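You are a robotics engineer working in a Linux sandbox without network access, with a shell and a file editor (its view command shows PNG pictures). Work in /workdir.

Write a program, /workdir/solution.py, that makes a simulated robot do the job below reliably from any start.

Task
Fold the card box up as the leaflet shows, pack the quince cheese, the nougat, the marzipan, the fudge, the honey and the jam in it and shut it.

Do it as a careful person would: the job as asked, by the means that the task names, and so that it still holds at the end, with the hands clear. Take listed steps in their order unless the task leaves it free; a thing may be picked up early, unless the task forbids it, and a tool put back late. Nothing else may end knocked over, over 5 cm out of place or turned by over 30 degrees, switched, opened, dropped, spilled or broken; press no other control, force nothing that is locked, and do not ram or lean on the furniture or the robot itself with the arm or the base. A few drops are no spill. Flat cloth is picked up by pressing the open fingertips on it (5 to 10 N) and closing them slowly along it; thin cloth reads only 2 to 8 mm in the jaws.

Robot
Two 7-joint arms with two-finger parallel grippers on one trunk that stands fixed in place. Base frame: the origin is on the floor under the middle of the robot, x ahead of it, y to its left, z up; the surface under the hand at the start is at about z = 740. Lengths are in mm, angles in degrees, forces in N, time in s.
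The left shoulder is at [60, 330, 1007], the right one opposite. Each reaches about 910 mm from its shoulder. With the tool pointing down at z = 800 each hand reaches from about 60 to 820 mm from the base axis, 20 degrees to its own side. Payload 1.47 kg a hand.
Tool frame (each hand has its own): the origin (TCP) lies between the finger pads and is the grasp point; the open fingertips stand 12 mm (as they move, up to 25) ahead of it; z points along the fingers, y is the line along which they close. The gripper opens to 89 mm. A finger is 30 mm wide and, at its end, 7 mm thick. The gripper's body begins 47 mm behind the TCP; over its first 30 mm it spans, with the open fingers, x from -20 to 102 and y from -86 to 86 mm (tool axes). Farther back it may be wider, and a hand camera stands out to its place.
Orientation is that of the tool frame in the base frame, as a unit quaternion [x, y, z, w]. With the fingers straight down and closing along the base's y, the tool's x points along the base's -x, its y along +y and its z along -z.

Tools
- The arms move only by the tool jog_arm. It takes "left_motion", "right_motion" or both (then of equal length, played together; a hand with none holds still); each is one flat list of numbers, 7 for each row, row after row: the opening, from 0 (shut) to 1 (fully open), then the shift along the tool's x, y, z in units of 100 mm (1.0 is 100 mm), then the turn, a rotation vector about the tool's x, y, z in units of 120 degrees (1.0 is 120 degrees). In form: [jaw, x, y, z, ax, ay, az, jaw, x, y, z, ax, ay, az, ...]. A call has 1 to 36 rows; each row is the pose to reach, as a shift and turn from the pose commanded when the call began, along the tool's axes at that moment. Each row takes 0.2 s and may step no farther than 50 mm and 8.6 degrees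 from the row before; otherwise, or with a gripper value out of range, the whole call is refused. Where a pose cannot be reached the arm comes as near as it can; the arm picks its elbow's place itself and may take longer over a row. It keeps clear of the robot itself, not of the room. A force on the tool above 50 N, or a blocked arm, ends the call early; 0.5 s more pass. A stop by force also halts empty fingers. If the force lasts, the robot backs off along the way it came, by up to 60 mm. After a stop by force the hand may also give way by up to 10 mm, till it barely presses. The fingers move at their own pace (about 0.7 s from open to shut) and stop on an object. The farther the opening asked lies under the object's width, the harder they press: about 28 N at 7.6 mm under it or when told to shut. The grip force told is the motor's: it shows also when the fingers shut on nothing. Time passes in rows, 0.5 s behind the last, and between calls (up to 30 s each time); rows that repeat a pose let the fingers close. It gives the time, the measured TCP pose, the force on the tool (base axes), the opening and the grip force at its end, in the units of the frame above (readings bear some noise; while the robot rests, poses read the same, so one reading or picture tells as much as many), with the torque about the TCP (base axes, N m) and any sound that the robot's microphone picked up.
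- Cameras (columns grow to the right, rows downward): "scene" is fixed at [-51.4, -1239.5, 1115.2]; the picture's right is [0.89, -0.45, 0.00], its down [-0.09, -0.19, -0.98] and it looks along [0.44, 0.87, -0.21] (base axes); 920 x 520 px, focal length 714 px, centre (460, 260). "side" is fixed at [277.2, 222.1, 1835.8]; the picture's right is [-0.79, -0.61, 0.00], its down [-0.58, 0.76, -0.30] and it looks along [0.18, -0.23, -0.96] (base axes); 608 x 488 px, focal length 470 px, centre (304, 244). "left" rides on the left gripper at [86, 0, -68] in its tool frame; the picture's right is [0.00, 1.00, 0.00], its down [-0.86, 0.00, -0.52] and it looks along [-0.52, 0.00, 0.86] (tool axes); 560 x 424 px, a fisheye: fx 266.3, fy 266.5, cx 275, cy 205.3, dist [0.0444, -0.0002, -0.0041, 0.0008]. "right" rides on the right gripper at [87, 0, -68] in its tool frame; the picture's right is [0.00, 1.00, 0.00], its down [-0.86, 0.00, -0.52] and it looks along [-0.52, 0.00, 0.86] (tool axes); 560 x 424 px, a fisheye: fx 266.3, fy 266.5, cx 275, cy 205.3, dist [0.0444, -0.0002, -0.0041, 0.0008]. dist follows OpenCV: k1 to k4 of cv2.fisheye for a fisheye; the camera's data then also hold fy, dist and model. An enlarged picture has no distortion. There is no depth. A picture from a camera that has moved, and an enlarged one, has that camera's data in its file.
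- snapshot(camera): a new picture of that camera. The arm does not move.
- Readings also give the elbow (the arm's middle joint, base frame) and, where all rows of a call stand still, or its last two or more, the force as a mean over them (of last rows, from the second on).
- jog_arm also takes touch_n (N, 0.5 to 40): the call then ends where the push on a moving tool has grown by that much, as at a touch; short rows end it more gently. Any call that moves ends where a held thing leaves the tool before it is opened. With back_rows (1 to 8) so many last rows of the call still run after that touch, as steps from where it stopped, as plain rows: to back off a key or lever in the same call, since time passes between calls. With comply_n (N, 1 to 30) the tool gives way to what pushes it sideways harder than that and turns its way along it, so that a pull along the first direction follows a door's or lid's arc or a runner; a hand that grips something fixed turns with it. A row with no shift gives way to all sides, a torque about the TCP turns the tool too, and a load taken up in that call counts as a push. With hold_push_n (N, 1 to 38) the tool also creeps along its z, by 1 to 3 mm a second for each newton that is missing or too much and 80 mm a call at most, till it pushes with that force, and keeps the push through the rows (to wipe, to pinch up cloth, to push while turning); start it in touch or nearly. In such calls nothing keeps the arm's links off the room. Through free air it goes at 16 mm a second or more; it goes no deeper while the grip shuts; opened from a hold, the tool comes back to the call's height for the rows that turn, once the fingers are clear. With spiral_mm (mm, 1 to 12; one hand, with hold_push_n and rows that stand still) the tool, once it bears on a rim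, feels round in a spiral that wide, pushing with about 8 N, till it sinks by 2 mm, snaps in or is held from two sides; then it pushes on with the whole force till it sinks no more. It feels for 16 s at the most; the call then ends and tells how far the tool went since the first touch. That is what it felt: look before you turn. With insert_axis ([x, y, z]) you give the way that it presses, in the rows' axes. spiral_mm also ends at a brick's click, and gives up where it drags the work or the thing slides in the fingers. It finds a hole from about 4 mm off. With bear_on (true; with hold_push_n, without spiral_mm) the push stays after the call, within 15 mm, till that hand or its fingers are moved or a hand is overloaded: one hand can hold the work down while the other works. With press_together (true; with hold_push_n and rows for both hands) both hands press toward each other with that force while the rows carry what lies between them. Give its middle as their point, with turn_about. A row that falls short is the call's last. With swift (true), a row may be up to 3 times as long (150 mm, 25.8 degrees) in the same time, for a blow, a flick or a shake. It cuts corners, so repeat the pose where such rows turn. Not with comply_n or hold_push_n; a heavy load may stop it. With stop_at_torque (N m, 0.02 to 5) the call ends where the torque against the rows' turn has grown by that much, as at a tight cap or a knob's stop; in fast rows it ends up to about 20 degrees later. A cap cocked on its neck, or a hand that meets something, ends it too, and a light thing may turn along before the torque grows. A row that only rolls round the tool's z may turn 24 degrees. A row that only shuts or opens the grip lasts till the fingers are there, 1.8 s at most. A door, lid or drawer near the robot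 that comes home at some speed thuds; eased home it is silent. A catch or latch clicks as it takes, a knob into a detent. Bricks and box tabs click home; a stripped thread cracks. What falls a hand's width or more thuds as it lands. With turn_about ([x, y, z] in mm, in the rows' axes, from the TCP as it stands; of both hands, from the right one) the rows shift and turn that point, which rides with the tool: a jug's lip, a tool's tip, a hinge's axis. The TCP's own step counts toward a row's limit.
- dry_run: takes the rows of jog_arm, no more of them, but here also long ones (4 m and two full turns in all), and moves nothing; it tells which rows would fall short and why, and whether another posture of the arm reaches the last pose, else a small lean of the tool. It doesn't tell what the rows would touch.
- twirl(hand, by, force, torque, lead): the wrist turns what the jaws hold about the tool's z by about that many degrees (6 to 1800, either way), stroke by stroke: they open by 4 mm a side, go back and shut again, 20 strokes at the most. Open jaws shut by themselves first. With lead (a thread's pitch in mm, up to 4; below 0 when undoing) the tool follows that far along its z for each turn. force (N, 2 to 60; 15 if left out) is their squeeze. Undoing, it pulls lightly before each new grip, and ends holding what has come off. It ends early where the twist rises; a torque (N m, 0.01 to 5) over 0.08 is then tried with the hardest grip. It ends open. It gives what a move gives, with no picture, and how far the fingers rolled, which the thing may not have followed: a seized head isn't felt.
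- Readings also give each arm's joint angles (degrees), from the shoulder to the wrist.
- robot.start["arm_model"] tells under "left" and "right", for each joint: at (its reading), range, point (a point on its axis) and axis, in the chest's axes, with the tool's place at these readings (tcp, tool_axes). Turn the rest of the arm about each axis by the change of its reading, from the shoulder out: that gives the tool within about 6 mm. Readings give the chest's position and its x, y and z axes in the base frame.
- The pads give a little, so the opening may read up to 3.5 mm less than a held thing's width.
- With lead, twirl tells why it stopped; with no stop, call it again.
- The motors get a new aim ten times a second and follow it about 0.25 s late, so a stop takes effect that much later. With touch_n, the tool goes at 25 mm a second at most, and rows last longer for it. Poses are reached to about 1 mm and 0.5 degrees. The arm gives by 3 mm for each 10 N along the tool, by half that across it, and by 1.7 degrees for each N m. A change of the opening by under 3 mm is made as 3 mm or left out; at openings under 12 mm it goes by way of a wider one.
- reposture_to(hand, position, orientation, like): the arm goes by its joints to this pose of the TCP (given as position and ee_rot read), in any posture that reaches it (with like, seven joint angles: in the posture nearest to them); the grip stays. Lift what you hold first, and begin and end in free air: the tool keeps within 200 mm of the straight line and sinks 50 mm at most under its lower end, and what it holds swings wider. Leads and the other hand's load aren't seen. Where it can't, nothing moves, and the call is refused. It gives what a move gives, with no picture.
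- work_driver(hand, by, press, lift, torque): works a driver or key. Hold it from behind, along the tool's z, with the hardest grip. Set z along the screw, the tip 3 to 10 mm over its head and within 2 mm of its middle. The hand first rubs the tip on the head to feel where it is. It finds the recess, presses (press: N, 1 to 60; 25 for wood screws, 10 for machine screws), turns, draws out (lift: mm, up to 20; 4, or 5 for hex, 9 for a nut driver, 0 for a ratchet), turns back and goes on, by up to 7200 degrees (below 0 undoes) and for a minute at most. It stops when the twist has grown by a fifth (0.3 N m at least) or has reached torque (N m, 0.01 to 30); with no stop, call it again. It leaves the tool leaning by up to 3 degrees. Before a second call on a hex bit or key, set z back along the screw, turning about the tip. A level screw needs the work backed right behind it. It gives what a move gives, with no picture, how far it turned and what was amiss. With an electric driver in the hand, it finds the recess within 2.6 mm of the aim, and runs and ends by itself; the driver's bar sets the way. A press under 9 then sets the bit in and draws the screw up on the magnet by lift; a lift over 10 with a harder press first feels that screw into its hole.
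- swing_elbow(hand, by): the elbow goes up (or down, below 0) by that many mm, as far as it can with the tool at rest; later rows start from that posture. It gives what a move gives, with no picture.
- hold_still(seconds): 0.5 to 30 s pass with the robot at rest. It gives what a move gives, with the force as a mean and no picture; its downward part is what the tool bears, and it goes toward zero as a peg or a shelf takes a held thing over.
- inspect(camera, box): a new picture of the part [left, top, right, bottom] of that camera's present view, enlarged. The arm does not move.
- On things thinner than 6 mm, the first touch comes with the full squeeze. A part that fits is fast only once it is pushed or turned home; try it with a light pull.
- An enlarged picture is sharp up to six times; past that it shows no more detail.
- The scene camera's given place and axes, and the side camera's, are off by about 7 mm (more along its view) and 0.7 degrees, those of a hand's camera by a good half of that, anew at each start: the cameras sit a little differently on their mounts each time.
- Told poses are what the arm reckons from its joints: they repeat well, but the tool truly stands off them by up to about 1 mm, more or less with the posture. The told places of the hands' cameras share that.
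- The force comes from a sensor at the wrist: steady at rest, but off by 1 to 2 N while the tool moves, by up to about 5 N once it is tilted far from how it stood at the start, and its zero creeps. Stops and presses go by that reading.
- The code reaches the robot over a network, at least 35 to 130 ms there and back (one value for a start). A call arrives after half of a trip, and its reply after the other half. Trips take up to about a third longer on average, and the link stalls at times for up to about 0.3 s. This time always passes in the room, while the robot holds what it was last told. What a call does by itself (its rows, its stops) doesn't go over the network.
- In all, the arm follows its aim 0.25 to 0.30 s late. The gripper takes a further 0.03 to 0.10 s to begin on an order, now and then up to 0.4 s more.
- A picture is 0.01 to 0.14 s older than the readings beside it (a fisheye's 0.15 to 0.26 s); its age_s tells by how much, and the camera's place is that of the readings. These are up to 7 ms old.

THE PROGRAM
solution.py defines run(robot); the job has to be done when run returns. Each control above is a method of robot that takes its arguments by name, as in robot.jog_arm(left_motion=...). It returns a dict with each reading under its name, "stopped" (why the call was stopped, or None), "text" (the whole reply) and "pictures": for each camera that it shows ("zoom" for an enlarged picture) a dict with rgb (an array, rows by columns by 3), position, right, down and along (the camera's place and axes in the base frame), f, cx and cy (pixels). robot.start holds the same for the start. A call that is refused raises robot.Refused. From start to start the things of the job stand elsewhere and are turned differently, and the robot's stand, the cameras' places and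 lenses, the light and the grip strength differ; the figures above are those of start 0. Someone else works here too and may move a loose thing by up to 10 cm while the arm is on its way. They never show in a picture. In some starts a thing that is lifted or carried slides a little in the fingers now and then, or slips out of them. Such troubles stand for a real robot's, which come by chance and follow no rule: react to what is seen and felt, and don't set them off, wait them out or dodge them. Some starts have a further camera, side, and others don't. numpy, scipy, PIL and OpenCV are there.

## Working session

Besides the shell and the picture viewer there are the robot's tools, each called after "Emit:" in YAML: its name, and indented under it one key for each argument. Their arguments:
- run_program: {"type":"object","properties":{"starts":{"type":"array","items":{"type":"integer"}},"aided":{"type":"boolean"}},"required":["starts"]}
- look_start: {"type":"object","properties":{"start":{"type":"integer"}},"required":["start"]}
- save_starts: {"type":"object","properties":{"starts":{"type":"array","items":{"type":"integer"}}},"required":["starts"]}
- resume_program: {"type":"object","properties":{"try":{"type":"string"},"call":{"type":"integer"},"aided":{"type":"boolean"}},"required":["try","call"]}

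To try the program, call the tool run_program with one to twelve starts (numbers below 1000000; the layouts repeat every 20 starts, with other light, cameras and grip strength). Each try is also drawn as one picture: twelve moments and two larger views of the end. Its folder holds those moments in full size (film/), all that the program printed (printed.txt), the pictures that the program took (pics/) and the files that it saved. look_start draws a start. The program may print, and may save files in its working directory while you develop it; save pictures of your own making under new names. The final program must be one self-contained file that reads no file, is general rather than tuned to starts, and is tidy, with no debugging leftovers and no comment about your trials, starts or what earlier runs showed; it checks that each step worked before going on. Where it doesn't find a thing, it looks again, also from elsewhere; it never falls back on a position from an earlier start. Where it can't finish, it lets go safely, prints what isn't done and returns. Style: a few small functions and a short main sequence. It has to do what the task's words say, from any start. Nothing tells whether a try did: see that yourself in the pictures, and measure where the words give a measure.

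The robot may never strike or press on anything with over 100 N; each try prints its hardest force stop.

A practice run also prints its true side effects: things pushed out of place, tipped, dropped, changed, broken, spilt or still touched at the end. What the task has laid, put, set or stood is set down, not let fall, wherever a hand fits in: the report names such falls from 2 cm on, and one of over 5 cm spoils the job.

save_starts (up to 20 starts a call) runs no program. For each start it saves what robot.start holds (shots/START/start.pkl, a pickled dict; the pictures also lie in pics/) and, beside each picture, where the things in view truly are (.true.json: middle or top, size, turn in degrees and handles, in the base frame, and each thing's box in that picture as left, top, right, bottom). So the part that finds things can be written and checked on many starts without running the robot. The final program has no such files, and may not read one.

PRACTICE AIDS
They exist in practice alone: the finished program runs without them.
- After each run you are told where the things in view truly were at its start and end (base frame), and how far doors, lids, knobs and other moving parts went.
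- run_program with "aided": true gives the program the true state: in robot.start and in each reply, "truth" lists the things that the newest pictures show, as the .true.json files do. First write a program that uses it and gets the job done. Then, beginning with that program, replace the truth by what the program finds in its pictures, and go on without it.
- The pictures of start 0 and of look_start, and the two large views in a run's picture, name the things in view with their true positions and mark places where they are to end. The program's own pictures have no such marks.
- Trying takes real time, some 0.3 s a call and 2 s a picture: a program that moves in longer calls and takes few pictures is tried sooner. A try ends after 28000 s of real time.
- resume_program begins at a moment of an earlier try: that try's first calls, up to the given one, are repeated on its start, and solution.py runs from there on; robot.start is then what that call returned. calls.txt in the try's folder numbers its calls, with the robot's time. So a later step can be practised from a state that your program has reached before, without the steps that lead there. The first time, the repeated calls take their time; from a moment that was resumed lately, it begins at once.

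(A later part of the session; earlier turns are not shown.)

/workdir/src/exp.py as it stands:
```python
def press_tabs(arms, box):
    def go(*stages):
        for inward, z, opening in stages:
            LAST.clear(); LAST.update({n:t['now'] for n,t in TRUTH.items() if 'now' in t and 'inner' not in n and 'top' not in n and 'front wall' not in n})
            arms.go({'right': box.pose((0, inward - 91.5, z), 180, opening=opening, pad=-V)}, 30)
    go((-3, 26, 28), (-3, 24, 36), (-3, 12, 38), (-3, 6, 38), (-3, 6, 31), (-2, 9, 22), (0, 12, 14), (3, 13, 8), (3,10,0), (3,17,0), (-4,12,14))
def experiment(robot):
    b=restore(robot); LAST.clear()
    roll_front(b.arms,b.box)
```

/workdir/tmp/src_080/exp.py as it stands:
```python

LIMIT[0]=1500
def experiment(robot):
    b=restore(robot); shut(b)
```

```bash
cd /workdir && cat src/e_pack.py && cat src/exp.py && cat src/state.py
```

```text
# ---------------------------------------------------------------- moving the sweets

OVER_WALLS = 63


@dataclass
class Grasp:
    """A hand on a sweet: the sweet's frame turned to the hand's yaw, and the width that the fingers span.

    The fingers lean by `lean`, come down `slack` wider, and hold it `aside` of its middle and `high` over its foot.
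    """
    name: str
    hand: str
    frame: Frame
    width: float
    lean: float
    slack: float
    aside: float
    high: float = 3

    @property
    def lengthwise(self):
        return self.width > self.frame.size[1]

    @property
    def lane(self):
        """Where along the box the sweet comes in; there is room for a finger between it and the front wall."""
        return self.frame.size[0] / 2 - 61

    def pose(self, z=0, slack=-5, frame=None):
        """The hand's pose with the sweet's foot at this height."""
        tip = (self.aside, 0, z + self.high + 0.26 * abs(self.lean))
        return (frame or self.frame).pose(tip, lean=(self.lean, 0), opening=min(self.width + slack, OPEN))


def distances(points, others):
    """From each point to the nearest of the others, seen from above."""
    others = np.reshape(others, (-1, 3))
    return np.linalg.norm(points[..., None, :2] - others[:, :2], axis=-1).min(axis=-1, initial=999)


def over_sweets(bench):
    return max(sweet.size[2] for sweet in bench.sweets.values()) + 10


def finger_room(bench, grasp):
    """The gap between the open fingers and the tray's walls, or between their thinner tips and the other sweets."""
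    def fingers(thick):
        return grasp.frame.at([(grasp.aside + u, side * ((grasp.width + grasp.slack) / 2 + v), 0)
                               for u, v, side in product((-15, 0, 15), (0, thick), (1, -1))])

    tips = fingers(7)
    gaps = [sweet.gap(tips, *sweet.size[:2], TIN[0] / 2 * (sweet.size == TIN))
            for name, sweet in bench.sweets.items() if name != grasp.name]
    return np.min([*gaps, wall_gap(bench.box, fingers(13)) * np.sign(wall_gap(bench.box, grasp.frame.origin))])


def awkwardness(bench, grasp):
    pose = grasp.pose()
    wrist = np.linalg.norm((pose.p - 250 * pose.axes[:, 2])[:2] - shoulder(grasp.hand))
    body = pose.p + np.array([(95, 0, -60), (0, 65, -50), (0, -65, -50), (-50, 0, -110)]) @ pose.axes.T
    u, v, _ = bench.box.local(body).T
    near_lid = np.clip(np.minimum(v - 110, 160 - abs(u)), 0, 50) * ('back' in bench.box.folds)
    near_leaflet = np.clip(10 - bench.room_at(body), 0, 50) * (body[:, 0] > bench.far - 20)
    turn, room = wrist_angle(grasp.hand, pose), finger_room(bench, grasp)
    return (8 * max(0, 10 - room) + 60 * max(0, 3 - room) + sum(near_lid + near_leaflet)
            + 3 * max(0, wrist - 660, 235 - wrist) + abs(turn + 110) / 10 + 999 * (abs(turn) > 160)
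            + abs(grasp.lean) + 30 * grasp.lengthwise + 6 * abs(grasp.aside) - 5 * grasp.slack)


def best_grasp(bench, name):
    sweet = bench.sweets[name]
    hand = 'left' if sweet.origin[1] > 0 else 'right'
    turns = range(0, 360, 15 if sweet.size == TIN else 90)
    leans = (0, -20, 20) if wall_gap(bench.box, sweet.origin) > 100 else (0,)
    grasps = [Grasp(name, hand, replace(sweet, yaw=sweet.yaw + turn), sweet.size[turn % 180 == 0], *manner)
              for turn, *manner in product(turns, leans, (16, 9), (0, -6, 6, -12, 12))]
    return min(grasps, key=lambda grasp: awkwardness(bench, grasp))


def find(bench, grasp, shift):
    """Looks for the sweet from above (by the walls, straight down), from higher up, then all over the table."""
    bench.rest(other_hand(grasp.hand))
    for pose in (grasp.pose(107), grasp.pose(257)):
        bench.arms.travel(grasp.hand, pose.shifted(-80 * pose.axes[:, 0] * by_box(bench.box, grasp.frame.origin)))
        if bench.note_sweets([bench.picture(grasp.hand)], grasp.name):
            return True
    return grasp.name in bench.note_sweets(bench.tour(shift))


def sight(bench, name):
    """Chooses a grasp for the sweet, once it has been seen where it was expected."""
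    for shift in (0, 15, 30, -15):
        expected = best_grasp(bench, name)
        with suppress(Failed):
            seen, grasp = find(bench, expected, shift), best_grasp(bench, name)
            if seen and grasp.hand == expected.hand and distances(grasp.frame.origin, expected.frame.origin) < 25:
                return grasp
    raise Failed(f'the {name} was not found')


def pick(bench, grasp):
    arms, hand, around = bench.arms, grasp.hand, grasp.pose(0, grasp.slack)
    if distances(arms.aim[hand].p, around.p) > 25:
        arms.travel(hand, grasp.pose(107))
    above = OVER_WALLS if by_box(bench.box, grasp.frame.origin) else over_sweets(bench)
    arms.go({hand: arms.swing(hand, around.shifted(87 * Z)) + [around.shifted(above * Z)]})
    arms.go({hand: around}, touch=4)
    grasp.high += max(0, arms.aim[hand].p[2] - around.p[2])
    arms.go({hand: [grasp.pose()] * 4})
    if not arms.holds(hand) or abs(arms.measured(hand).opening - grasp.width) > 5:
        raise Failed(f'the {grasp.name} was not gripped squarely')
    carry(bench, grasp, grasp.pose(over_sweets(bench)))
    if by_box(bench.box, grasp.frame.origin):
        clear = doorway(bench, grasp, grasp.frame.yaw)[-1 if in_box(bench.box, grasp.frame.origin) else 0]
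        carry(bench, grasp, clear)


def carry(bench, grasp, way, touch=None):
    """Carries the sweet, and keeps note of where it would be if it slipped."""
    arms = bench.arms
    try:
        arms.go({grasp.hand: way}, 150, touch, carrying=True)
    finally:
        below = bench.place(*arms.measured(grasp.hand).p[:2]).origin
        bench.sweets[grasp.name] = replace(bench.sweets[grasp.name], origin=below)
    if not arms.holds(grasp.hand):
        raise Failed(f'the {grasp.name} slipped out')


def set_down(bench, grasp, spot):
    """Lowers the sweet till it stands, and lets go; where something is in its way, lifts it again and says no."""
    arms, hand = bench.arms, grasp.hand
    carry(bench, grasp, grasp.pose(-grasp.high - 1, frame=spot), touch=3)
    if arms.measured(hand).p[2] > grasp.pose(13, frame=spot).p[2]:
        carry(bench, grasp, grasp.pose(over_sweets(bench), frame=spot))
        return False
    arms.go({hand: [replace(arms.sent[hand], opening=grasp.width + 6)] * 3 + [grasp.pose(87, 6, spot)]})
    bench.sweets[grasp.name] = replace(spot, yaw=spot.yaw + 90 * grasp.lengthwise, size=grasp.frame.size)
    return True


def swept_card(bench):
    """Points of the card on its way to where it is needed next."""
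    goal = bench.packing_place if bench.box.folds else bench.folding_place
    return np.vstack([face[::3] for frame in [bench.box, *way_to(bench.box, goal)] for face in card_faces(frame)[::2]])


def side_room(points):
    """How far these points are outside the strip that the hands and the card need."""
    return np.maximum(points[..., 1] - 410, -280 - points[..., 1])


def doorway(bench, grasp, yaw):
    """The poses that take the sweet in over the side wall, in front of the lid; it has room to turn at both ends."""
    low, inside = over_sweets(bench), min(60, 83 - grasp.width / 2)
    return [grasp.pose(z, frame=Frame(bench.box.at((-SIDE[grasp.hand] * u, grasp.lane, CARD)), yaw))
            for u, z in ((180, low), (180, OVER_WALLS), (inside, OVER_WALLS), (inside, low))]


def free_spot(bench, grasp):
    """Free table well to the side, within the hand's reach."""
    spots = bench.map[::2, ::2].reshape(-1, 3)
    spots = spots[(SIDE[grasp.hand] * spots[:, 1] > 200) & (bench.room_at(spots) > 30)]
    reach = np.linalg.norm(spots[:, :2] - shoulder(grasp.hand), axis=1)
    others = [frame.origin for other, frame in bench.sweets.items() if other != grasp.name]
    margins = [2 * (bench.room_at(spots) - 55), side_room(spots) - 20, reach - 260, 2 * (600 - reach),
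               3 * (distances(spots, swept_card(bench)) - 60), 3 * (distances(spots, others) - 100)]
    x, y, _ = spots[np.argmax(np.minimum(margins, 0).sum(axis=0) - distances(spots, grasp.frame.origin) / 20)]
    return bench.place(x, y, SIDE[grasp.hand] * 90)


def park(bench, grasp):
    """Sets the held sweet down well to the side."""
    arms, spot = bench.arms, free_spot(bench, grasp)
    if in_box(bench.box, arms.aim[grasp.hand].p):
        first, *way = doorway(bench, grasp, bench.box.yaw + 90)[::-1]
        carry(bench, grasp, arms.swing(grasp.hand, first) + way)
    carry(bench, grasp, arms.swing(grasp.hand, grasp.pose(over_sweets(bench), frame=spot)))
    if not set_down(bench, grasp, spot):
        raise Failed(f'there was no room for the {grasp.name}')


def put_in(bench, grasp):
    """Carries the held sweet in over the side wall and sets it in its place."""
    arms, box, (u, v, heading) = bench.arms, bench.box, SWEETS[grasp.name][2]
    yaw = box.yaw + heading + 180 * (heading == 0 and grasp.hand == 'left')
    first, *way = doorway(bench, grasp, yaw)
    before, spot = (Frame(box.at((u, along, CARD)), yaw) for along in (grasp.lane, v))
    way += [grasp.pose(over_sweets(bench), frame=frame) for frame in (before, spot)]
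    carry(bench, grasp, arms.swing(grasp.hand, first) + way)
    if set_down(bench, grasp, spot):
        bench.packed.add(grasp.name)
    else:
        park(bench, grasp)


def move_sweet(bench, name, packing):
    """One try at moving a sweet aside or into the box; one that is awkward to hold or fell in goes aside first."""
    arms, grasp = bench.arms, sight(bench, name)
    awkward = grasp.lean or grasp.lengthwise or in_box(bench.box, grasp.frame.origin)
    try:
        pick(bench, grasp)
        (put_in if packing and not awkward else park)(bench, grasp)
    except Failed as failure:
        print('Interrupted:', failure)
        bench.fallen.add(name)
        for hand in filter(arms.holds, SIDE):
            arms.go({hand: arms.aim[hand].shifted(Z * (bench.box.origin[2] + 22 - arms.aim[hand].p[2]))}, touch=3)
        bench.withdraw()


def make_room(bench):
    for _ in range(16):
        card, grasps = swept_card(bench), [best_grasp(bench, name) for name in SWEETS]
        grasps = [grasp for grasp in grasps if side_room(grasp.frame.origin) < 0
                  or distances(grasp.frame.origin, card) < 50 or finger_room(bench, grasp) < 12]
        if not grasps:
            return
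        move_sweet(bench, min(grasps, key=lambda grasp: awkwardness(bench, grasp)).name, False)
    raise Failed('the sweets could not be moved aside')


def count_in(bench):
    """Looks into the box from above, and all over the table if a sweet doesn't show."""
    bench.arms.travel('left', bench.box.pose((0, 60, 170), 90))
    if bench.note_sweets([bench.picture('left')]) != set(SWEETS):
        bench.note_sweets(bench.tour())
    bench.packed = {name for name, sweet in bench.sweets.items() if in_box(bench.box, sweet.origin)}


def pack(bench):
    for _ in range(24):
        move_sweet(bench, next(name for name in SWEETS if name not in bench.packed), True)
        bench.look()
        if len(bench.packed) == len(SWEETS):
            count_in(bench)
        if len(bench.packed) == len(SWEETS):
            return
    raise Failed('these are still outside: ' + ', '.join(set(SWEETS) - bench.packed))


# ---------------------------------------------------------------- shutting the lid

# By the lid's slope: the hand's tilt, its heading back from sideways, its roll, and its opening.
CRADLES = np.array([(44, 55, 20, 12, 55), (70, 50, 20, 18, 42), (90, 45, 20, 25, 36), (110, 45, 20, 32, 34),
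                    (135, 40, 20, 48, 37), (160, 38, 15, 62, 42), (180, 30, 1, 88, 50)], float)


def finger_surface(opening, side):
    return np.array([(x, side * (opening / 2 + outer * min(13.5, 7 + back * 0.55)), finger_reach(opening) - back)
                     for x in (-15, 0, 15) for outer in (0, 1) for back in range(50)])


def cradle(box, back, lid, along, aside=96, gap=0, wider=0):
    """Both hands astride the lid's edges, `along` mm from its crease: one finger on the lid, one on the wing."""
    slope = back + lid
    tilt, heading, roll, opening = (np.interp(slope, CRADLES[:, 0], column) for column in CRADLES.T[1:])
    opening += wider
    z = -arc(vec(*cos_sin(heading), 0), 90 - tilt)
    y = turned(-z * roll) @ np.cross(z, Z) / cos_sin(tilt)[1]
    axes, lid_axes = np.column_stack([np.cross(y, z), y, z]), turned(U * slope)
    on_lid, on_wing = (finger_surface(opening, side) @ axes.T @ lid_axes for side in (1, -1))
    offset = (vec(98 + 0.8 * wider, along, 0) - on_wing[on_wing[:, 0].argmin()]) * (1, 1, 0)
    height = -CARD / 2 - gap - on_lid[on_lid[:, 0] + offset[0] < 103.5, 2].max()
    p = vec(0, 91.5, CARD / 2) + 51 * arc(V, back) + lid_axes @ (offset + (aside - 98, 0, height))
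    mirror = np.diag([-1.0, 1, 1])
    return {'right': Pose(box.at(p), box.axes @ axes * (-1, -1, 1), opening),
            'left': Pose(box.at(mirror @ p), box.axes @ mirror @ axes * (-1, 1, 1), opening)}


def shut_lid(arms, box):
    """Swings the lid over with the wings squeezed in, and lets them and the flap slide down inside the walls.

    The fingers first slide toward the crease, which holds the box down, then away, which draws the back wall upright.
    """
    def go(speed, *stages, **options):
        poses = [cradle(box, *stage, **options) for stage in stages]
        arms.go({hand: [pose[hand] for pose in poses] for hand in SIDE}, speed)

    back, lid = box.folds['back'], box.folds['lid']
    for hand, side in SIDE.items():
        arms.travel(hand, box.pose((-side * 240, 100, 170), 90 + side * 250, (-side * 25, 0)))
    go(200, (back, lid, 97, 150, 8))
    go(80, (back, lid, 97, 120, 6), (back, lid, 97, 112, 2))
    go(80, *[(angle, lid + more, *rest) for angle, more, *rest in
             ((50, 2, 125, 112), (62, 4, 142, 108), (62, 4, 142), (75, 7, 134)) if angle > back])
    go(80, (87, lid + 11, 127), *[(88, angle, along) for angle, along in
                                  ((26, 128), (36, 130), (48, 133), (58, 133), (68, 132)) if angle > lid + 11])
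    go(30, *[(88, 68, 132)] * 3, wider=25)
    go(40, (90, 80, 128), (90, 90, 126), wider=25)
    arms.go({hand: arms.aim[hand].shifted(10 * (Z - SIDE[hand] * box.axes @ U)) for hand in SIDE})


def looks_shut(box):
    return box.folds['back'] + box.folds['lid'] > 140 and min(box.folds['wing', s] for s in (1, -1)) > 65


def press_lid(arms, box):
    """Presses the lid's front down; tells whether it came level with the walls."""
    def tip(z):
        return box.pose((0, -38, z), 60)

    arms.travel('right', tip(170))
    arms.go({'right': tip(53)}, touch=15)
    return arms.measured('right').p[2] < tip(58).p[2]


def shut(bench):
    for _ in range(3):
        bench.look(['back', 'lid'])
        bench.attempt(shut_lid, looks_shut, dict.fromkeys(['back', 'lid', ('wing', 1), ('wing', -1)], 90))
        if press_lid(bench.arms, bench.box):
            return bench.withdraw()
    raise Failed('the lid did not go home')


# ---------------------------------------------------------------- the job
< truncated lines 321-352 >
...5jGabZXM8C2iuo741pN8kTSPsz8U7LcH7r0LLzEiveP+rsG4y8oP3Iw7BgZJE+pP3s/dv7xcf/0bup8jaX5x68Zo/4Z2/htd9jojzEfroXcK24jr6iiq70WyzbI5nAc111B0C9Fvjxwj7s/BeC9AKO9Jr3v8qrJuM/OrtwCGYUJJI/+P91/vN+93Hb8j9J7L2d6delOZ/8J4/wt+2+5H9Q/TJJvSTZltxHX1Fld1otlk2x7OA5jrqbiB6h4hmfzLeZSbee3460q8IIj3l/a/CusnIHx7DIfhQkki556VSqd18pFJeikfW7ubUC2t6qd/xrj/D41Rk34LI/h5mwjfRJ+sJ25Lr6Cuq7EazzbI5ngU011F3/tG7wTT7E/E+0/Dus9EuHelN3rf+RVg3GSmT2h2HYEVJIt0jtWdqr1RZH3sht0dkbVmnnqm5u8+5iuzbgsi+EVH9VYzw5wnbkuvoK6rsRrPNsjmeBTTXUXf5av41+8V4h/F436lGpDd5/yC9Tv0rsG4ysndqHxyCMyWJdN/Ufqlyqf19lENu38ja/Z16WnNvg3Md2Tf7kf0VzIbrEM1XErYF19FXVNmNZptlczwLaK6j7ujX/Gv2R+I9HsY700hv8r4RkezDvwjrZQ3uDkgdiENwpiSRHpQ6OFU+dYiP8sgdFFl7iFNPnW8feJfJOY3sG9KR/TmM8uVgXLMtuI6+ospuNNssm+NZPoeguI56ekfxr9kfhrM/gPccQyK9yfsriGLvwLc/+kuwvr/BXYXUoTgEZ0oS6WGpw1MVU0f4qIjcYZG1Rzj1hOaB8Kw9MYv8YXFuRva16KVlGONPoz8029NirqiyG802y+Z4Vs8cSa6jntRT/Gv278T5h+NdRwWR3uT9OUSwV+HXm9KfN5U+64cY3B2Z+hsOwZmSRHpU6uhUpdQxPiohd1Rk7TFOvUPhVfthBimTYlg3/mxxbkf2xRjlc8C4ZvuxmCuq7EazzbI5nvXzhYLrqKdyJf+a/dtw1iF4v3uDSG/yvgzRax18ekN6dv8rsH6Ewd2xqeNwCM6UJNLjUyekKqdO9FEZueMja0+09I7BuQ9DHCmXntE5rhT+jXX71xbnKrKvSEf2+eitmYjmkwnb0VdU2Y1mm2VzPNNniTtFPoEv+dfs98W5b8c7qkhv8r4AkWsF/Pn5YHYvfdaPMbg7KXUyDsGZkkR6SurUVJVUVR9VkDslsrYq0TsR5z0KMaQ8ZhE5o/+Gq8Qfca32FdZwJuc6ss9DZH8SPfY4YrlmO/qKKrvRbLNsjmdz34Co3TYE/5r97jhjH7zLAD/Sm7zPRNR6Gr68kszupc/6iQZ3p6VOxyE4U5JIz0idmaqWqu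6jGnJnRNYqnao45/GIHxUxg5gz+re4Pt+GdfsHFuc0sk9Fj41HNC8mbEddUWU3mm2WzfFs7hEStbOO4F+z3xnn7Il3k5He5P1xRKxZ8OOFxuxe+qxXNbirkToLh+BNSSI9O3VOqmaqlo+ayJ0dWSvqq+N8pyB2VCIz+m5kRv8C1+cfItJttDinkf1R9NpoMK7Zjrqiym402yyb49ncDyhqF61WhP12OFsnvEOPdKQ3eX8E0WoyfHi2Mbu/Bl8vbdarG9zVTp2LQ3CnJJGelzo/VSd1gY86yJ0XWXseznQG4kZlMqOXDc3oH+Ea5h1Eu1csznVkH4MZ/AH03jDCtvuKKrvRbLNsjmdz76+oHfOaEfbb4HzX4z1EpDd5H4lINQ7+OzWY3ZcHs3tps17L4K5uqh4OwZ6SRHphqn6qQaqhjwbIXeisrY9ziJF+GuaMY0Mz+i/GjL4Jke5VRLznLM5VZB+FqD4cvXcnYdt9RZXdaLZZtvd3o/v8Re2OqdlvgTNdhbO3x3uavA9DlBoF333Umt3XwM9fBV6AByxD5J8DqyfD5jHwkuHw8IHw6ZthUSHavev2oLrA4K5R6iIcgkElibRx6uJUk9QlPpog19hR2xjnoCP9CDKj/x7M6J8HM/oGRLt1iHrLLM5VZL8XM/gQ9MJthG3XFVV2o9lmObyXo+Y6aidczf5lOFcrnP8ai/dB4O9e+O1DZHafm57dn02P9lfw+ixyT8PuJ1D/KPz8AfzHnfDwW+DTN+Js1+K8u2q/uYYGdwWpS3EIbpUk0stSTVPNUpf7aIbcZaHaApylLqJGDWOklzNm9H9ZM/rz8PcViHwLLM5VZB+MPuiPXtRsu66oshvNNsvhfVsp165drzX7jXCWS3HmlhbvtyA2DYbPDrdm9wXBaF8Pf1+F3AKUTofd46A3AjYPwX/2hbVdYF9bWNF8F+0teYnBXfNUCxyCWyWJtGXqilSr1JU+WiHX0qq9HGdpiKhRC/G9Kq4K6Ej3UmJG/z6Y0f9BZvSVsPxpRLmZFucysg9AtOsDz+9O2A5fUWU3mm2Ww3s0U65dO9xr9uvhPI1xbpP3HohK/eCvQ4zZfZox2l/GzLYS/j4fpdNQ+wiiQhH0ByNO9MEZOsPOa2DR5Wj3rthH9nKD2dapv+MQ3CpJpFelrk61SV3jow1yVxm1reAvTTA/1MGsXg3Xf5Wxeq9ojPSf/Bn949CMvhDXNbPg749bnMvI3ht+3xV9oNkOX1FlN5rDLNv7sVOuXb9modiv5Z2HMzWweC9EdO4J5voHs/uDWKlNIKN9Vfp+i7WIcoth+0ys9ibC8lGweyg8vT9s7g4Pbw87W8GiJrtkz2h7pKtxbXMdjavxH00xP4i13Dm4/jsV12xHI74fjCs2OtK/CGb014wZfTb6YzIsf8TiXET2HujDToh27Qjb9hVVtqPZZtn+7QWT6/Av1yj2a+Ac51q8t4V3doKf3hTM7sON0T4f43sl/D2JFXwu+8Pbs7qaw+24HoeW+C+9ljsldTxm9cNwnb4vVu/cGOniM2g1oy8PZvSp6JNx6JuRFucisheiH68F45pt+4oq29Fss2z/zorJdfhXqiT7VbzTcRaT91bwy2vho5392f12Y7RPAcNzwfRyMJ7MddvO/xaEvYJXK3J7DRePS/Gf9XD9d1bq9NTJqeNwpX4oZvV9cJ3OsHr/0Rjp4qpljTWjP4orl1Hon2EW5zcg0rVFX14JvjXbuY3mMMvmbyqZXId/kU6yfyL+z+T9UnjklfDPdunZvacx2sdg/poM/56DGW0ZPP6FxK7Wd+53X+yrdXX1bV+vlYTwWm7/VFnM6r/jOv17cneoHOnPpmf0uWRGfwhr2HvRR4Mszq9B3GyF/ryMsJ3raLZZNn8/zf4dPfvXJyX7x1q8N0TkuQy+2Rotvt4Y7fdi3iqGXz+OmewpeLpcz5XuWLc/mVOftNmfzZQE91oulfoNs/p3uE7fitX7e8ZIX2DN6MOxmhmMdfstFuctETsvRZ82ImznNpptls3fSrR/M9P+pVnBfkWL9/PQskbwy2bwUDraB2AlPwz+PBoz2CR4uF7Ple68bn8Krz5Vtz9pLRlRa7mfvW8xq3+G6/R3sXp/xRjp04wZfQjGRj+sYXtYnBdglDdEv2q2cxvNYZYrWL+Gav4+rvmr0oJ9k/caaFMd+GRjY7T3wEr+NvjxPZi5HoJnm+u50l3D29+4qW/Qwt+qlIzotdyX3qeY1TfhOp1+PiFGuvRzNaP3R0/1xLq90OK8Acb4eehbxXauo9lm+cDQLx/vZ/wCtvl75SbvVdCas+CPdLS3B2/dwV9/8DgUfIbXc6V7vW5/u66+LXd/g1oS4tZy73vvYFa3P5+QI314MKPfhOueTrC5rcX5ufD3Go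Tt3EZzmOXwr5zTX7vfASjZ5P04tOQ0Y7S3xOqzHfy2K2aqfvBk93qudD+bs++kUXfGRN8tEY/4tZz7uyY50m/3Z/TOsPha9Fwri/PqiKVVArZzHc3u37I3sQP9KvETIKUdBu9HoBV0tF+EFUgL+Ou1mKFuhAfHredK83N4+645dRdc9J1R8Sh5Lef+rkmO9J7pGb0dYuSV8PNLLc5PRQ8rtnMfzdEca66/R78KfAOI9HuUad7LG6O9NlraCH7aHGO0LTy3pPVcaX7nZt8hq+54jb4LsiRkspZz+7gc6WJGaw0vvwwrmYYW58cStnMdzTbLmuNvA663o1cFvgREup3wvh8Z7VXRwlqYfxtiHr4cHpvJeq5074c374ZXd7dH3/FcMjJby7nnMznSxer1EoyceljDmZxXDNjOdTTbLGuOvwq4/oJvRa9+hqujT/G6FSWC95+N0V4JM04VrDBrYmZvAE91r+dGYZ0+Eev1mVi3L8b6fW0pP/tiPvminmSJfrohE2S6lnOvXeVIF5GtDkZQDYtzzXZuo9lmWXOs8Cn/hH+MPv0QV8Qf4HVLmvdvyGg/GBwcDS5OBSfngJts1nOl+5yb+ZSbehYt+kmmzLA3zvaH96v3g7fd2+Zt8TZ7G70NWXzXJEe6XMVUsTgvm8hotlnWHCt8wN/nm9Gj7/JNwLvIfYL/0aOdsp79eq50n2k1n2hVz51GP7WYGbJby7nXMHKkqysWynkSo9lmWXOssIm/wzfyt9CjbwAbUfsx/v8rnJmyvrPrudJ9ft18el09Yx79hHKmyHYtF3W9UoV8OqE435HAaLZZ1hwrvMFf5xv4a+jP9Xh9Czof4iyU9VzWc6W7V4W5U4XaTyJ6N4LMkf1aLvqzCfpJ5I6A7VxGs82y5lhhPX+Zv8RfRG8+j9ybIdZzW8+V7r405q40au+Y6P1EssHOrOVK+hxScr4959Fss0w5lljHn+Nr+Rq+GtJ66G/CGT8tYT1XHyw1BVtXg7WOYK8XWLwDbN7n+FS2NPegMnegUvtElbR3UGbY2bVc/HcOgvMv02znMpptljXHz/pYxVfyFXw5Xp+D7us4W9x67v8T6/Zuc2pPuMz2CSsJ2xPfd0l9v7gV11G5jWabZcXxMvScxFK+hC8GVkDvJZwpaj23s9dupbm3pLmzpNr/Mbs9AaOwbRfsrKfvJchtNNssS44X8YXoN4kFfD6fh5Ll+J8XI9ZzuVy7leY+suYusmqv11z3//zY31Fy1+yiqe4bymU02yxLjufyOeg1idl8FnILob86Yj2X27Vbae4Zbe4YrfZ1Tmav3827aMdcfbfYzo9mm2XB8Uw+gz+JPpOYjuMpaD6Dc0Wxnsu1W2nuD2/uDq92O09mX++NRE4+wqu7xXZuNNssT+fT+FQ+hU9GjymUxHpu126l+VsQye52b2KDkdt1d4HvzGi2WZ7EH+MT+QS8TkLZFNRNg85snGUp3mFXXLuV5u++xO92n9uvXLxk5Xfl3WLZjmbF8nj0j8C4NOOT01w/if+aif+ejbPMhyftmmu30mO9pN3uc8PaUMmuvFss09E83mf5Ef4wH8vHAI8QxmfiLHPgOfPA94K0L2V37fb/gfWSdrvPDSscJbvybrGSRrPiuRgYzR/io3CMRflEwvhccL0Qs8RijPGl6XljWYbXbv9/WC9pt/vcsNhRsjjxu8VWg5eFGJ9Pgjv3aC4mPD/IR6I3HuAjkI5G/Xj8zxSD8SVpnlcgrq9KrxFXg/O1sdduO8O67J3SYb2k3e5zwzxHybz0fpHJ3C32Fsbfi+BkOcbmXET2KWDcHs2KZcFzEb+f38eHoy/u9zmfgIgwFf4yizC+wuf5Oazh5BXhi4jvLyc61ucFvVMarJe0231umOkoUWW78vmukSGWBYbxe/hQfjdeKefT4C2z8d+U8XU+z+v9T39ew/u8HvMde7asz/B/5VYefz7rJe12nxumOkp02a58vouyfBcsFxjCB+MIcz4H/7sIc7hm/OWAZ/lJ71vg+50S76fJlHXVM1ODHvqzWS9pt/vcMNFRMpHU7brnu+4Du3eB5UH8Dj4QdgsMQH4oasKcL8YoX2kwrnmW2Ay+M7t3riTWJwbW6+PPvjO6pN3uc8PDjpKHjbpd8XzXWIz2kRjR92BkD+S38n6w+hZ+GzzgbkT7EagNc74K88QLhPFNAc8SH2OM536frLb7Yev4c5+CKGm3+9wwylEyyqpL9vmuKYjx48HqaPB+H0b2YIzwfrwP748xfxdifhFm/bHQCHP+IqIGZVzxLLEVcT3Xe+Kp3aOs48E/9Ymn+N3u78sR9ztK7g/VJWXtXMzsT2JFNym9kn8Io3o4RvcgjPJ+GPNyRn8Q6/tx8IypDs5f528TxjXPX/ls5/b8i9kn91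uHwJ/3dGP8bvd354ihjpKhjrokrtiXYBU+D3P7DIziSRjNYzGqizC678IoFyP9bn9GfwTr/CnwjtkOzt81GFc8fxuwvfPPutl9MtQ6JP6sJ5njdru/I2cMcpQMctbldsW+FryvwIpuEZicA96nYjSPw6h+MJjd5UgflZ7RJ2PVNyt9v0SY8y2Ecc2zZnvnnmsN98kg61D4c3YtiNvt/tac0d9R0j+ybueu2F+HvS/C4jVYhS/D6J0Pq5/EaJ6IUS1n97uNkf4YYsFMzAYL0UMrHZxTxjXPiu3sn2G3Le0fvNJjZ3ph53coidvtvlfO6O0o6R1R13sn76J6Gxa/BptfAIPiO9dFGMWz4O2T07O73JHHHuni+9MliA5r8F9hzinj5hNV2e9XEba0d/BKD4pdvxtR9G733RJAd0dJ94g6mc/2jknBu7hzbkN6xK+Fty/FKJ4Ly6m/u0b6svQdzy/jP8Oca8YVz5rtbPamcVnaPXilh4lsP6NxfTI9FvObjHO38l68G+/Ir+NX8yt4U34xj97tvmMC6OQo6RRRp/LZ3R29JX2X7Kb0iF+PkbsG/r7EmNtGpj+xcY90+T3aJgfninHF88FZ70PVKaIXOgWv9LCxM5/M0W+hxmNVMxLXMHdhTdOP38y78kLejl/FW/LLeGMevdv9dQmgvaOkfUSdzmf+JITgXdwRLyO9uItunWG7ivFxI119tm5yrhhXPB+e5Z5z1J72DjvbW0cYu+7z2It41G73VyeCNo6SNhF1NJ/pU0/b/adfxIjfZMU5GuNLGunqs/WfjKsyGcclz0dnsb+kbU8bh51trMPVc7uO9ajd7q9IBK0cJa0i6sx8Jk84Ct6/8Ue8uaaxY3wmI/0bi3PFuOT5hAz3knXZ08phZyvrcPfcrmI9arf7pomgmaOkWUSdnS/5aeYd/lOt5vWLK8ZnNtJ/Dl2Jyzh+UrC/Wdy+0bYNzSIsaxa80iOq53YN6+7d7hsHv4yQG5o4SppE1Lny8TsXyCfY6WcVUTH+oSxG+n7GVZmI44LnM2P3iHfZ0CTCsibBKz3cPddkF7HutuTC4JcRckMDR0mDiDp3PnqXkrL+bhXu61Yzxo/G66SMR3p5clUm4/hZ/s6l4RESbUODCMsaBK/0cPecfE2edVfUOpf8LkJuqOMoqRNRF5Wv49yRSO5O4/6Mal3oGmYMXicjNyfDkS4/W5cr9Gx6pI5TruPQqWMd7jOpmqRZd61QlGfnjpqOkpoRdVH5mv5h8+7+PNr9ecVYvE5Bbq7xrGLcSJefrVfPwd6azlKVq2kd7jPpmmRZD1+N6Fksd1RzlFSLqIvKVyMy5d3+7inus8mH8ToVuXmOe9ujRnqVneiHak65mkOnmnW4z0RrkmQ9/MmDXrHmjiqOkioRdVH5KkZdlTTv9vfMJX0PIddys0p4jsUc6bnaW8VZqnJVrMN9JrMmOdbtTxnp1WnuqOwoqRxRF5WvbNTJnHmXRcnfOeq1XPwza2qkJ2FvZWepylW2DveZ7JqkWLe/UaCfROWOSo6SShF1UflKRl2l4Mjm/oJHs3g+NRf7KznlSg6dStbhPpNdk8z9Uxdx89tD81Pn3GH/woIoqRhRF5WvaNRVDI6KWdxLlAnrcqQnZ29FZ6nKVbQO95nCNRUSYZ3eKWB/w5Q77F9YECXlI+qi8uWNuvLBUd64ekuC9dytL++Uyzt0yluH+0zhmsxtjmN9h3GfiPltcu4I/8JCuaDMrovKlzPqygWHeDU/qcmN9SSsL+eUyzl0ylmH+0yumkxtjmOd3gFo3zmSO8L7+5YNyuy6qHxZo65scCjrk1rNJWF9Wadc1qFT1jrcZ3LVZGpz9F1zjcjdvuG7xHJHeH9f1epwXVRepLpO5bT1rm9gsr1yS8p6aoPZZrtc2+HqJaoVRmY2R9811zC4sz98R2ju2MHt/X13BK2266LyMlV1Oketd3/bmvmnNElZT22w22zqUDvCvWRqhd8nM5uj75pr4D/FE777O3fIfqT7+6qe/SlUF52XqZRpzrQ+6s6Kkj+R3ZKY9dSG70Nt/t7QoXbYvWRr2b9Q8W2GNkffNVc//SSX60mP3CH7ke7vq3r2m1BddF6mUqY50/q4u6iiv32xn3pIzt7toTZvN3SoHXYv2Vr2L1R8laHN0XfNXZh+ajP8VFfuUP2o9/fVPfulVWfr0rxMpUxztvXxd0yGv2l9IfSEU27WmzZ8EWqzKNXl1A6zlz4Ladm/UKF2zy3J5ui1XF2s/lxPcOYO1Y96f1/ds59adbYuzctUyjRnWx9/d/RDEU8/uJ9fzd3eT0JtFqW6nNph9tKHIS37FyrU7rkl2Ry9lrsgvd99+Gnt3KH6Ue/vq3v2A6vO1qV5mUqZ5sLWxz0J4X7S6YWIZ9Vzt/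f9UJtFqS6ndpi99G5Iy/6FCr17brzN0Wu5Os6dGXKH7kfVQtqzm6w6W5fmZSplmgtbH/fUk+upxpUR+1IkYe87oTaLUl1O7aCWm2cya8K/URFvc/Ra7nznLiy5Q/ejaiHt2TesOluX5mUqZZpzWR/9hGP4CWZzR5JcrbdteD3UZlGqy6kd1HLzTGZN+Dcq4m2WT3W61nLnOXdcyh26H1ULac+ut+psXZqXqZRpzmV99NPM9m4F9u5DuVpv2/ByqM2iVJdTO6jl5pnMGtdvVMTZLJ/g7hP6NLYeP9exu1ruoP2oWkh7dp1VZ+vSvEylTHNu6xdE7Fxg7kxi7zSWq/Vhe58LtVmU6nJqxzrDkjUhLfsXKugeyXE2i90a+mKkd8Osbq7lajl2UswdtB9VC2nPrrLqbF2al6mUac5t/WysYac7dimhuxCFdxXM1fqwvStDbRalupzascqwZHlIy/6FCrpHcpzNYmeWXljJdcZVWzvM6notV9Oxa2ruoP2oWkh7dqlVZ+vSvEylTHNR1k/DGnYi5jZzR6KBwY5j4R1Ec7c+bO+SUJvlb4moHLVjqWHJopCW/QsVdI/kOJtvxeq9B67UC7GSa4OR3gKzulzLnRPaITkJ0H5ULaQ9u8Cqs3VpXqZSprko6x9DlHsE65lRwe5jYnaTexHdg5IRqDF3C87d+rC980NtFqW6nNqxwLBkbkjL/oUKukdynM19eE+s4zrimu0a3horuaYY6Q0xq5/Hz7Z2Q38iEdB+VC2kPTvbqrN1aV6mUqa5aOtFlHsQ65nh6d0K7kjPbn3xegdyQ1FahFoR6R8J7QWfnL2zQm0Wpbqc2jHbsGRGSMv+hQq6R/KkGJvVjN4Wq/crEN0vwUruQoz0mrw6/mMc5oMJiBCiBx5PBLQfVQtpz0636mxdmpeplGku2vpR6Sg3DOuZwYhz/WF/L6AvpIEouRs1ItKP8plPwvqwvdNCbRalupzaMd2wZEpIK/wLFXov7HExNtMZ/XJegGu2+pjTa/Gz+BmYCUYjNoz1e+DRRED7UbWQ9uwkq87WpXmZSpnm4qyXUW4Q1jO3Is7dDPu747UPcgNQKiO9ZD4Z68P2PhZqsyjV5dSOSYYlE0Ja5m7n5l7Ycn9kt816Rm+entEbYPVeG9H9TF4FUUHsmP2g3wPFiYD2o2oh7dlxVp2tS/MylTLNxVl/tx/l+mE90xNxrjPQDVJvlMhIf7fPfDLWh+19JNTmR9Lf8qsctWOcYcnYkJa527m5F7baH9llc6E1o9fFjH4Or8ar8pOhPwyzgeqBBxIB7UfVQtqzo606W5fmZSplmou3XkW5HljPdEKc64DXrsipSC+ZH5qQ9WF7Hwq1+aH0twEqR+0YbVjyYEjL3O3c3Atb7Y/ssvk6cK5m9EbBjH4aP4WfkN5F+a6gB+5NBLQfVQtpz46w6mxdmpeplGku3vp+QZTriPVMO+B6SF38SN/PZ35QQtaH7S0Ktbko/bmwylE7RhiW3BfSMnc7N/fCHhLsjxy2uQ3G+RXGjF4DM/qpvDI/BjFhAOmBOxMB7UfVQtqzw6w6W5fmZSplmivJ+puCKNcW65mr8doeORHpb/KZvxW6yVgftveeUJtFqS6ndgwzLLk7pGXudq52PJfWDoAF/dP7I4dtvhKxvRk4N2f0E/mx/Cho9yU9cHsioP2oWkh7dohVZ+vSvEylTHMlWX8jiXKtgKsgXZeO9Df6zPfCDJiM9WF7B4faLEp1ObVjiGHJHSEtc7dzueO5srYvLOgNS1w2N8d8fgnGeQMyo5/Ej+dH84qYBXqSHrglEdB+VC2kPTvAqrN1aV6mUqa5kqy/wYhyl+O1NXIi0t+QZr4r9LonZH3Y3ttCbb4t/VmRylE7BhiW3BrSUjX6/bS1PWFBd1jS1WHzZVjDNUJsvwCc6xm9Ej+CV0BE6EJ64KZEQPtRtZD2bF+rztaleZlKmeZKtv4aEuUK8NoSuatRKpkvxOzXKSHrw/b2CbVZlOpyakdfw5JeIS3tzwra2i6woBMsKXTYfDHW7RdiPq+NcV49mNGP5Ifxg6HbgfTAjYmA9qNqIe3ZnladrUvzMpUyzWVifSvewo9yjfHaFLlWPvPXQuc6zH/JWB+2t0eozT3SnxqoHLWjp2FJt5CW9mcFbW0HWNAelrSDRbbNIrKfjzXc2Yjtp4FzOaMfzsvz/aHblvTADYmA9qNqIe3ZLladrUvzMpUyzWVifbN0lLsIUa4+Xpsg18xn/u+Y+a5GLEzG+rC9nUNtFqW6nNrRxbCkY0hL+7OCtrYtLGgDS66CRbbNMrLXwBquKmJ7ZXAuZvRD+AF8X+i2Jj1wbSKg/ahaSHu2g1Vn69K8TKVMc5lZr6JcHbw2RE4yfznqW2Lua5WQ9WF7rw+1WZ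TqcmpHB8OS60Ja2p8VtLWt09ZeAWtawCrTZhXZq2ANdwJi+1HgvAI/iO/H94Juc9IDf08EtB9VC2nPtrXqbF2al6mUaS4z6+vzeukoVwuv9ZCTzF/CL4VG0zT/SVgftveaUJtFqS6ndrQ1LLk6pKX9WUFb2zxtbVNYcymsMm3Wkf14rOGORGw/BJyX42V5GegWkB5okQhoP6oW0p5tbdXZujQvUynTXKbWiyh3FlATkmS+Aeouwrwn+U/C+rC9V4bafGX6+lHlqB2tDUuuCGlpf1bQ1hb41jaGRQ1hGbWZRvYjsIYrj9i+HzjfnXvQbUR64NJEQPtRtZD2bHOrztaleZlKmeYytf7sdJQ7A69n+8zXwYxXDzFQ8p+E9WF7Lw+1WZTqcmpHc8OSpiEt7c8K2tpGvrUXwqILYBm1uQo/mUT2g7GG2xexvQw4/51dgJWe7oGLEgHtR9VC2rMFVp2tS/MylTLNZW796Yhyp+JVMn8OymvxcwP+k7A+bO8loTaLUl1O7SgwLLk4pKX9WUFbWzew9lxYVRPWaZtlZP9bENn35nvy3Thnv7FfWS3M+roH6iUC2o+qhbRnG1l1ti7Ny1TKNJe59ScjylXGq2T+TMx21RH/FP9JWB+2t2GozaJUl1M7GhmW1A9paX9W0NbWDqw9C1ZVg3Xa5uOsyL4HT/E/2H/ZL+wnVh1re90D5yYC2o+qhbRn61p1ti7Ny1TKNJeN9ccAx6WZPwVlVTDfaf6TsD5s7wWhNl+QvpJQOWpHXcOS80Na2p8VtLU1iLVVYdmpsFDZLCL7oVZk/w/7N/uBfcuqYp2ne+CsRED7UbWQ9mxtq87WpXmZSpnmsrH+COCoNPPHY6arjNin+U/C+rC9tUJtFqW6nNpR27DknJCW9mcFbe1pxNoTYdkJsFDZrCL7PiSy/8y+Z9+wf7ITcTWne+D0RED7UbWQ9mwNq87WpXmZSpnmsrP+ELwegTnuKES9Sgb/SVgftrd6qM2iVJdTO2oYlpwZ0tL+rKCtPcmwthKsOwpWSpvL8wODyM78yP4d286+Yp+zY7Cy1z1wciKg/ahaSHv2NKvO1qV5mUqZ5rKz/kC8HoJ4dxhKKhr8J2F92N6qoTaLUl1O7TjNsOTUkJb2ZwVt7bGGtRVh3WGwUtpcLh3Zdw8i+4+I7P9iX7KtbAs7AtfvugeOSwS0H1ULac+eZNXZujQvUynTXHbW74vX/SEfhHnO5D8J68P2nhhq84npNaXKUTtOMiw5IaSl/VlBW3ukZe3BsPBAWCoZV5F9RxDZt7HP2MfsA3YIruV0D/wtEdB+VC2kPXusVWfr0rxMpUxz2Vm/J17LYobbFzHP5D8J68P2HhNqsyjV5dSOYw1Ljg5paX9W0NZWsKzdDxbuA0sl4x6J7F+nI/un7CO2mb3L9se6XvfAoYmA9qNqIe3ZI606W5fmZSplmsvOeg9z226IdnuE+E/C+rC9R4TaLEp1ObXjSMOSw0Na2p8VtLUHhKzdA1buBmsl42Zk/4R9yP7BNrG3WFlcveseODAR0H5ULaQ9W8Gqs3VpXqZSprnsrP8v4tzvjDHObP6TsD5s7yGhNotSXU7tqGBYcnBIS/uzgrZ275C1MBeW/uYz/pMf2b/wI/t77B32JnuN7YYrOd0D+yQC2o+qhbRnD7DqbF2al6mUaS4763/G8Qvmt/+E+E/C+rC9+4faLEp1ObXjAMOS/UJa2p8VtLVlHNbugKXCYsm4juzvI7K/zd5gr7KXofsH6YHdEwHtR9VC2rN7W3W2Ls3LVMo0l53132Jm+x6x7qcQ/0lYH7a3bKjNolSXUzv2NizZM6Sl/VlBW/uHw9ofYel3sFgy/oUR2V9nr7AX2Tro/kp6IJk/2o+qhbRny1h1ti7Ny1TKNJet9f/E3PY1ZJv/JKwP27tbqM2iVJdTO8oYlnghLe3P6k9b+6vT2n/B2q8wk0vGt5DIvp69wJ5jz0L3B9IDOxIB7UfVQtqzf1h1ti7Ny1TKNJet9VsR576AbPOfhPVhe38PtVmU6nJqxx+GJf8NaWl/VtDW/uC09nNY+xmiumR8M4nsz7M1bBVbBt3tpAd+TAS0H1ULac/+atXZujQvUynTXLbWf4TVzCeQP7P4T8L6sL2/hNosSnU5teNXw5KfQ1ranxW0tdud1n4Maz8E3++nGd9IIvtqtpI9wxZBdxvpga8TAe1H1ULasz9YdbYuzctUyjSXrfXvYWZ7H/KHFv9JWB+29/tQm0WpLqd2/GBY8m1IS/uzgrZ2m9Paf8DadzGPv+Mz/moQ2ZezpWwhmw/dLaQHvkgEtB9VC2nPbrfqbF2al6mUaS57699Gugl5k/8krA/b+69Qm0WpLqd2bDcs+Sqkpf1ZQVu7xWnt27D2TcT019kGn/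Hn2dp0ZF/CnmZz2WzobiY98EkioP2oWkh7dptVZ+vSvEylTHPZW/8a0jeQN/lPwvqwvZ+H2vy5v7aQOWrHNsOSz0Ja2p8VtLWbnda+BmtfAdsvs5d8xp9NR/bFbAGbw2axJ6C7kfTA+4mA9qNqIe3ZLVadrUvzMpUyzWVv/YtI1yNv8p+E9WF7Pw61WZTqcmrHFsOSD0Na2p8VtLUbnda+mOZ6HWL6WszkknEZ2Z9iM9h0Nhm6G0gPvJMIaD+qFtKe3WzV2bo0L1Mp01z21q9Bug55k/8krA/b+49Qm0WpLqd2bDYseTekpf1ZQVu7wWntmjTXq8D2CkR1yfgCNg+R/Uk2jT3OJkD3JdIDrycC2o+qhbRnN1p1ti7Ny1TKNJe99cuRrkLe5D8J68P2vh1qsyjV5dSOjYYlb4a0tD8raGtfclq73Od6CWL6QszkknER2aeySWw8ewS6a0kPvJwIaD+qFtKe3WDV2bo0L1Mp01z21i9CuhR5k/8krA/b+1qozaJUl1M7NhiWvBLS0v6soK1d67R2kc/1fLA9B1FdMj4Nkf0x9ih7mI2G7grSA88lAtqPqoW0Z1+y6mxdmpeplGkue+vnIl2AvMl/EtaH7X0x1GZRqsupHS8Zljwf0tL+rKCtXeG0dm7A9UzE9Ccwk0vGJ7JxbAx7iD0A3cWkB1YmAtqPqoW0Z9dadbYuzctUyjSXvfUzkM5G3uQ/CevD9q4JtVmU6nJqx1rDkmdDWtqfFbS1i53Wzgi4ngq2H0dUl4w/zIrZKDaCDYfuPNIDSxIB7UfVQtqzK6w6W5fmZSplmsve+ilIpyNv8p+E9WF7l4faLEp1ObVjhWHJMyEt7c8K2tp5TmunEK7HI6aPw0wuGR/Jiti9bCh0Z5IemJ8IaD+qFtKeXWzV2bo0L1Mp01z21k9AOgl5k/8krA/buyjUZlGqy6kdiw1Lng5paX9W0NbOdFo7gXA9BmyPRlSXjA9nw9hdbDB0p5IemJUIaD+qFtKenWfV2bo0L1Mp01z21o9FOg55k/8krA/bOzfUZlGqy6kd8wxLngppaX9W0NZOdVo71uD6AcT0Ina/z/idbBAbAN2JpAemJQLaj6qFtGdnWnW2Ls3LVMo0l731DyIdjbzJfxLWh+2dEWqzKNXl1I6ZhiVPhLS0Pytoayc6rX3Q4PpesH0Porpk/HZ2G7uFjRmX8tJ/xX2Kry/avUdh+17Fjet1XJMuKyrTMZ0dMl9md+/Qvnvv4oHFJxft3q2wY5/izrU7n1fgDS3uXGdYcYvikwtSBXsic2DRbh1rFQ+/V5aV6XxI06ZNL+H4S78UeHij4Q3OnNdg4B/VZqTW/H7r3pV/uOKX1T1/W3XGdQf+XHfh3h9s//r6N1dvfnVUUfPKb9bdv8Y/lrx/52t1RfvC71fGf7+zSnq//bxtA1cNrvHvOv85clw9ca57iov26NWlU+coK1qgjQd8yib88tTe9bqObfjO41V43ZNmn3xK1x7Pr65f++5Hi558bvWTf5z7W/vpa+ue/9nb+zZt/0FMG68RLWh3zarrvttQp1eHYr8FfYv2KLy1T6/26S7d86b2HboW3lA8srhoz47tu3Ur7AGxb9/T/w8GKzri'
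```

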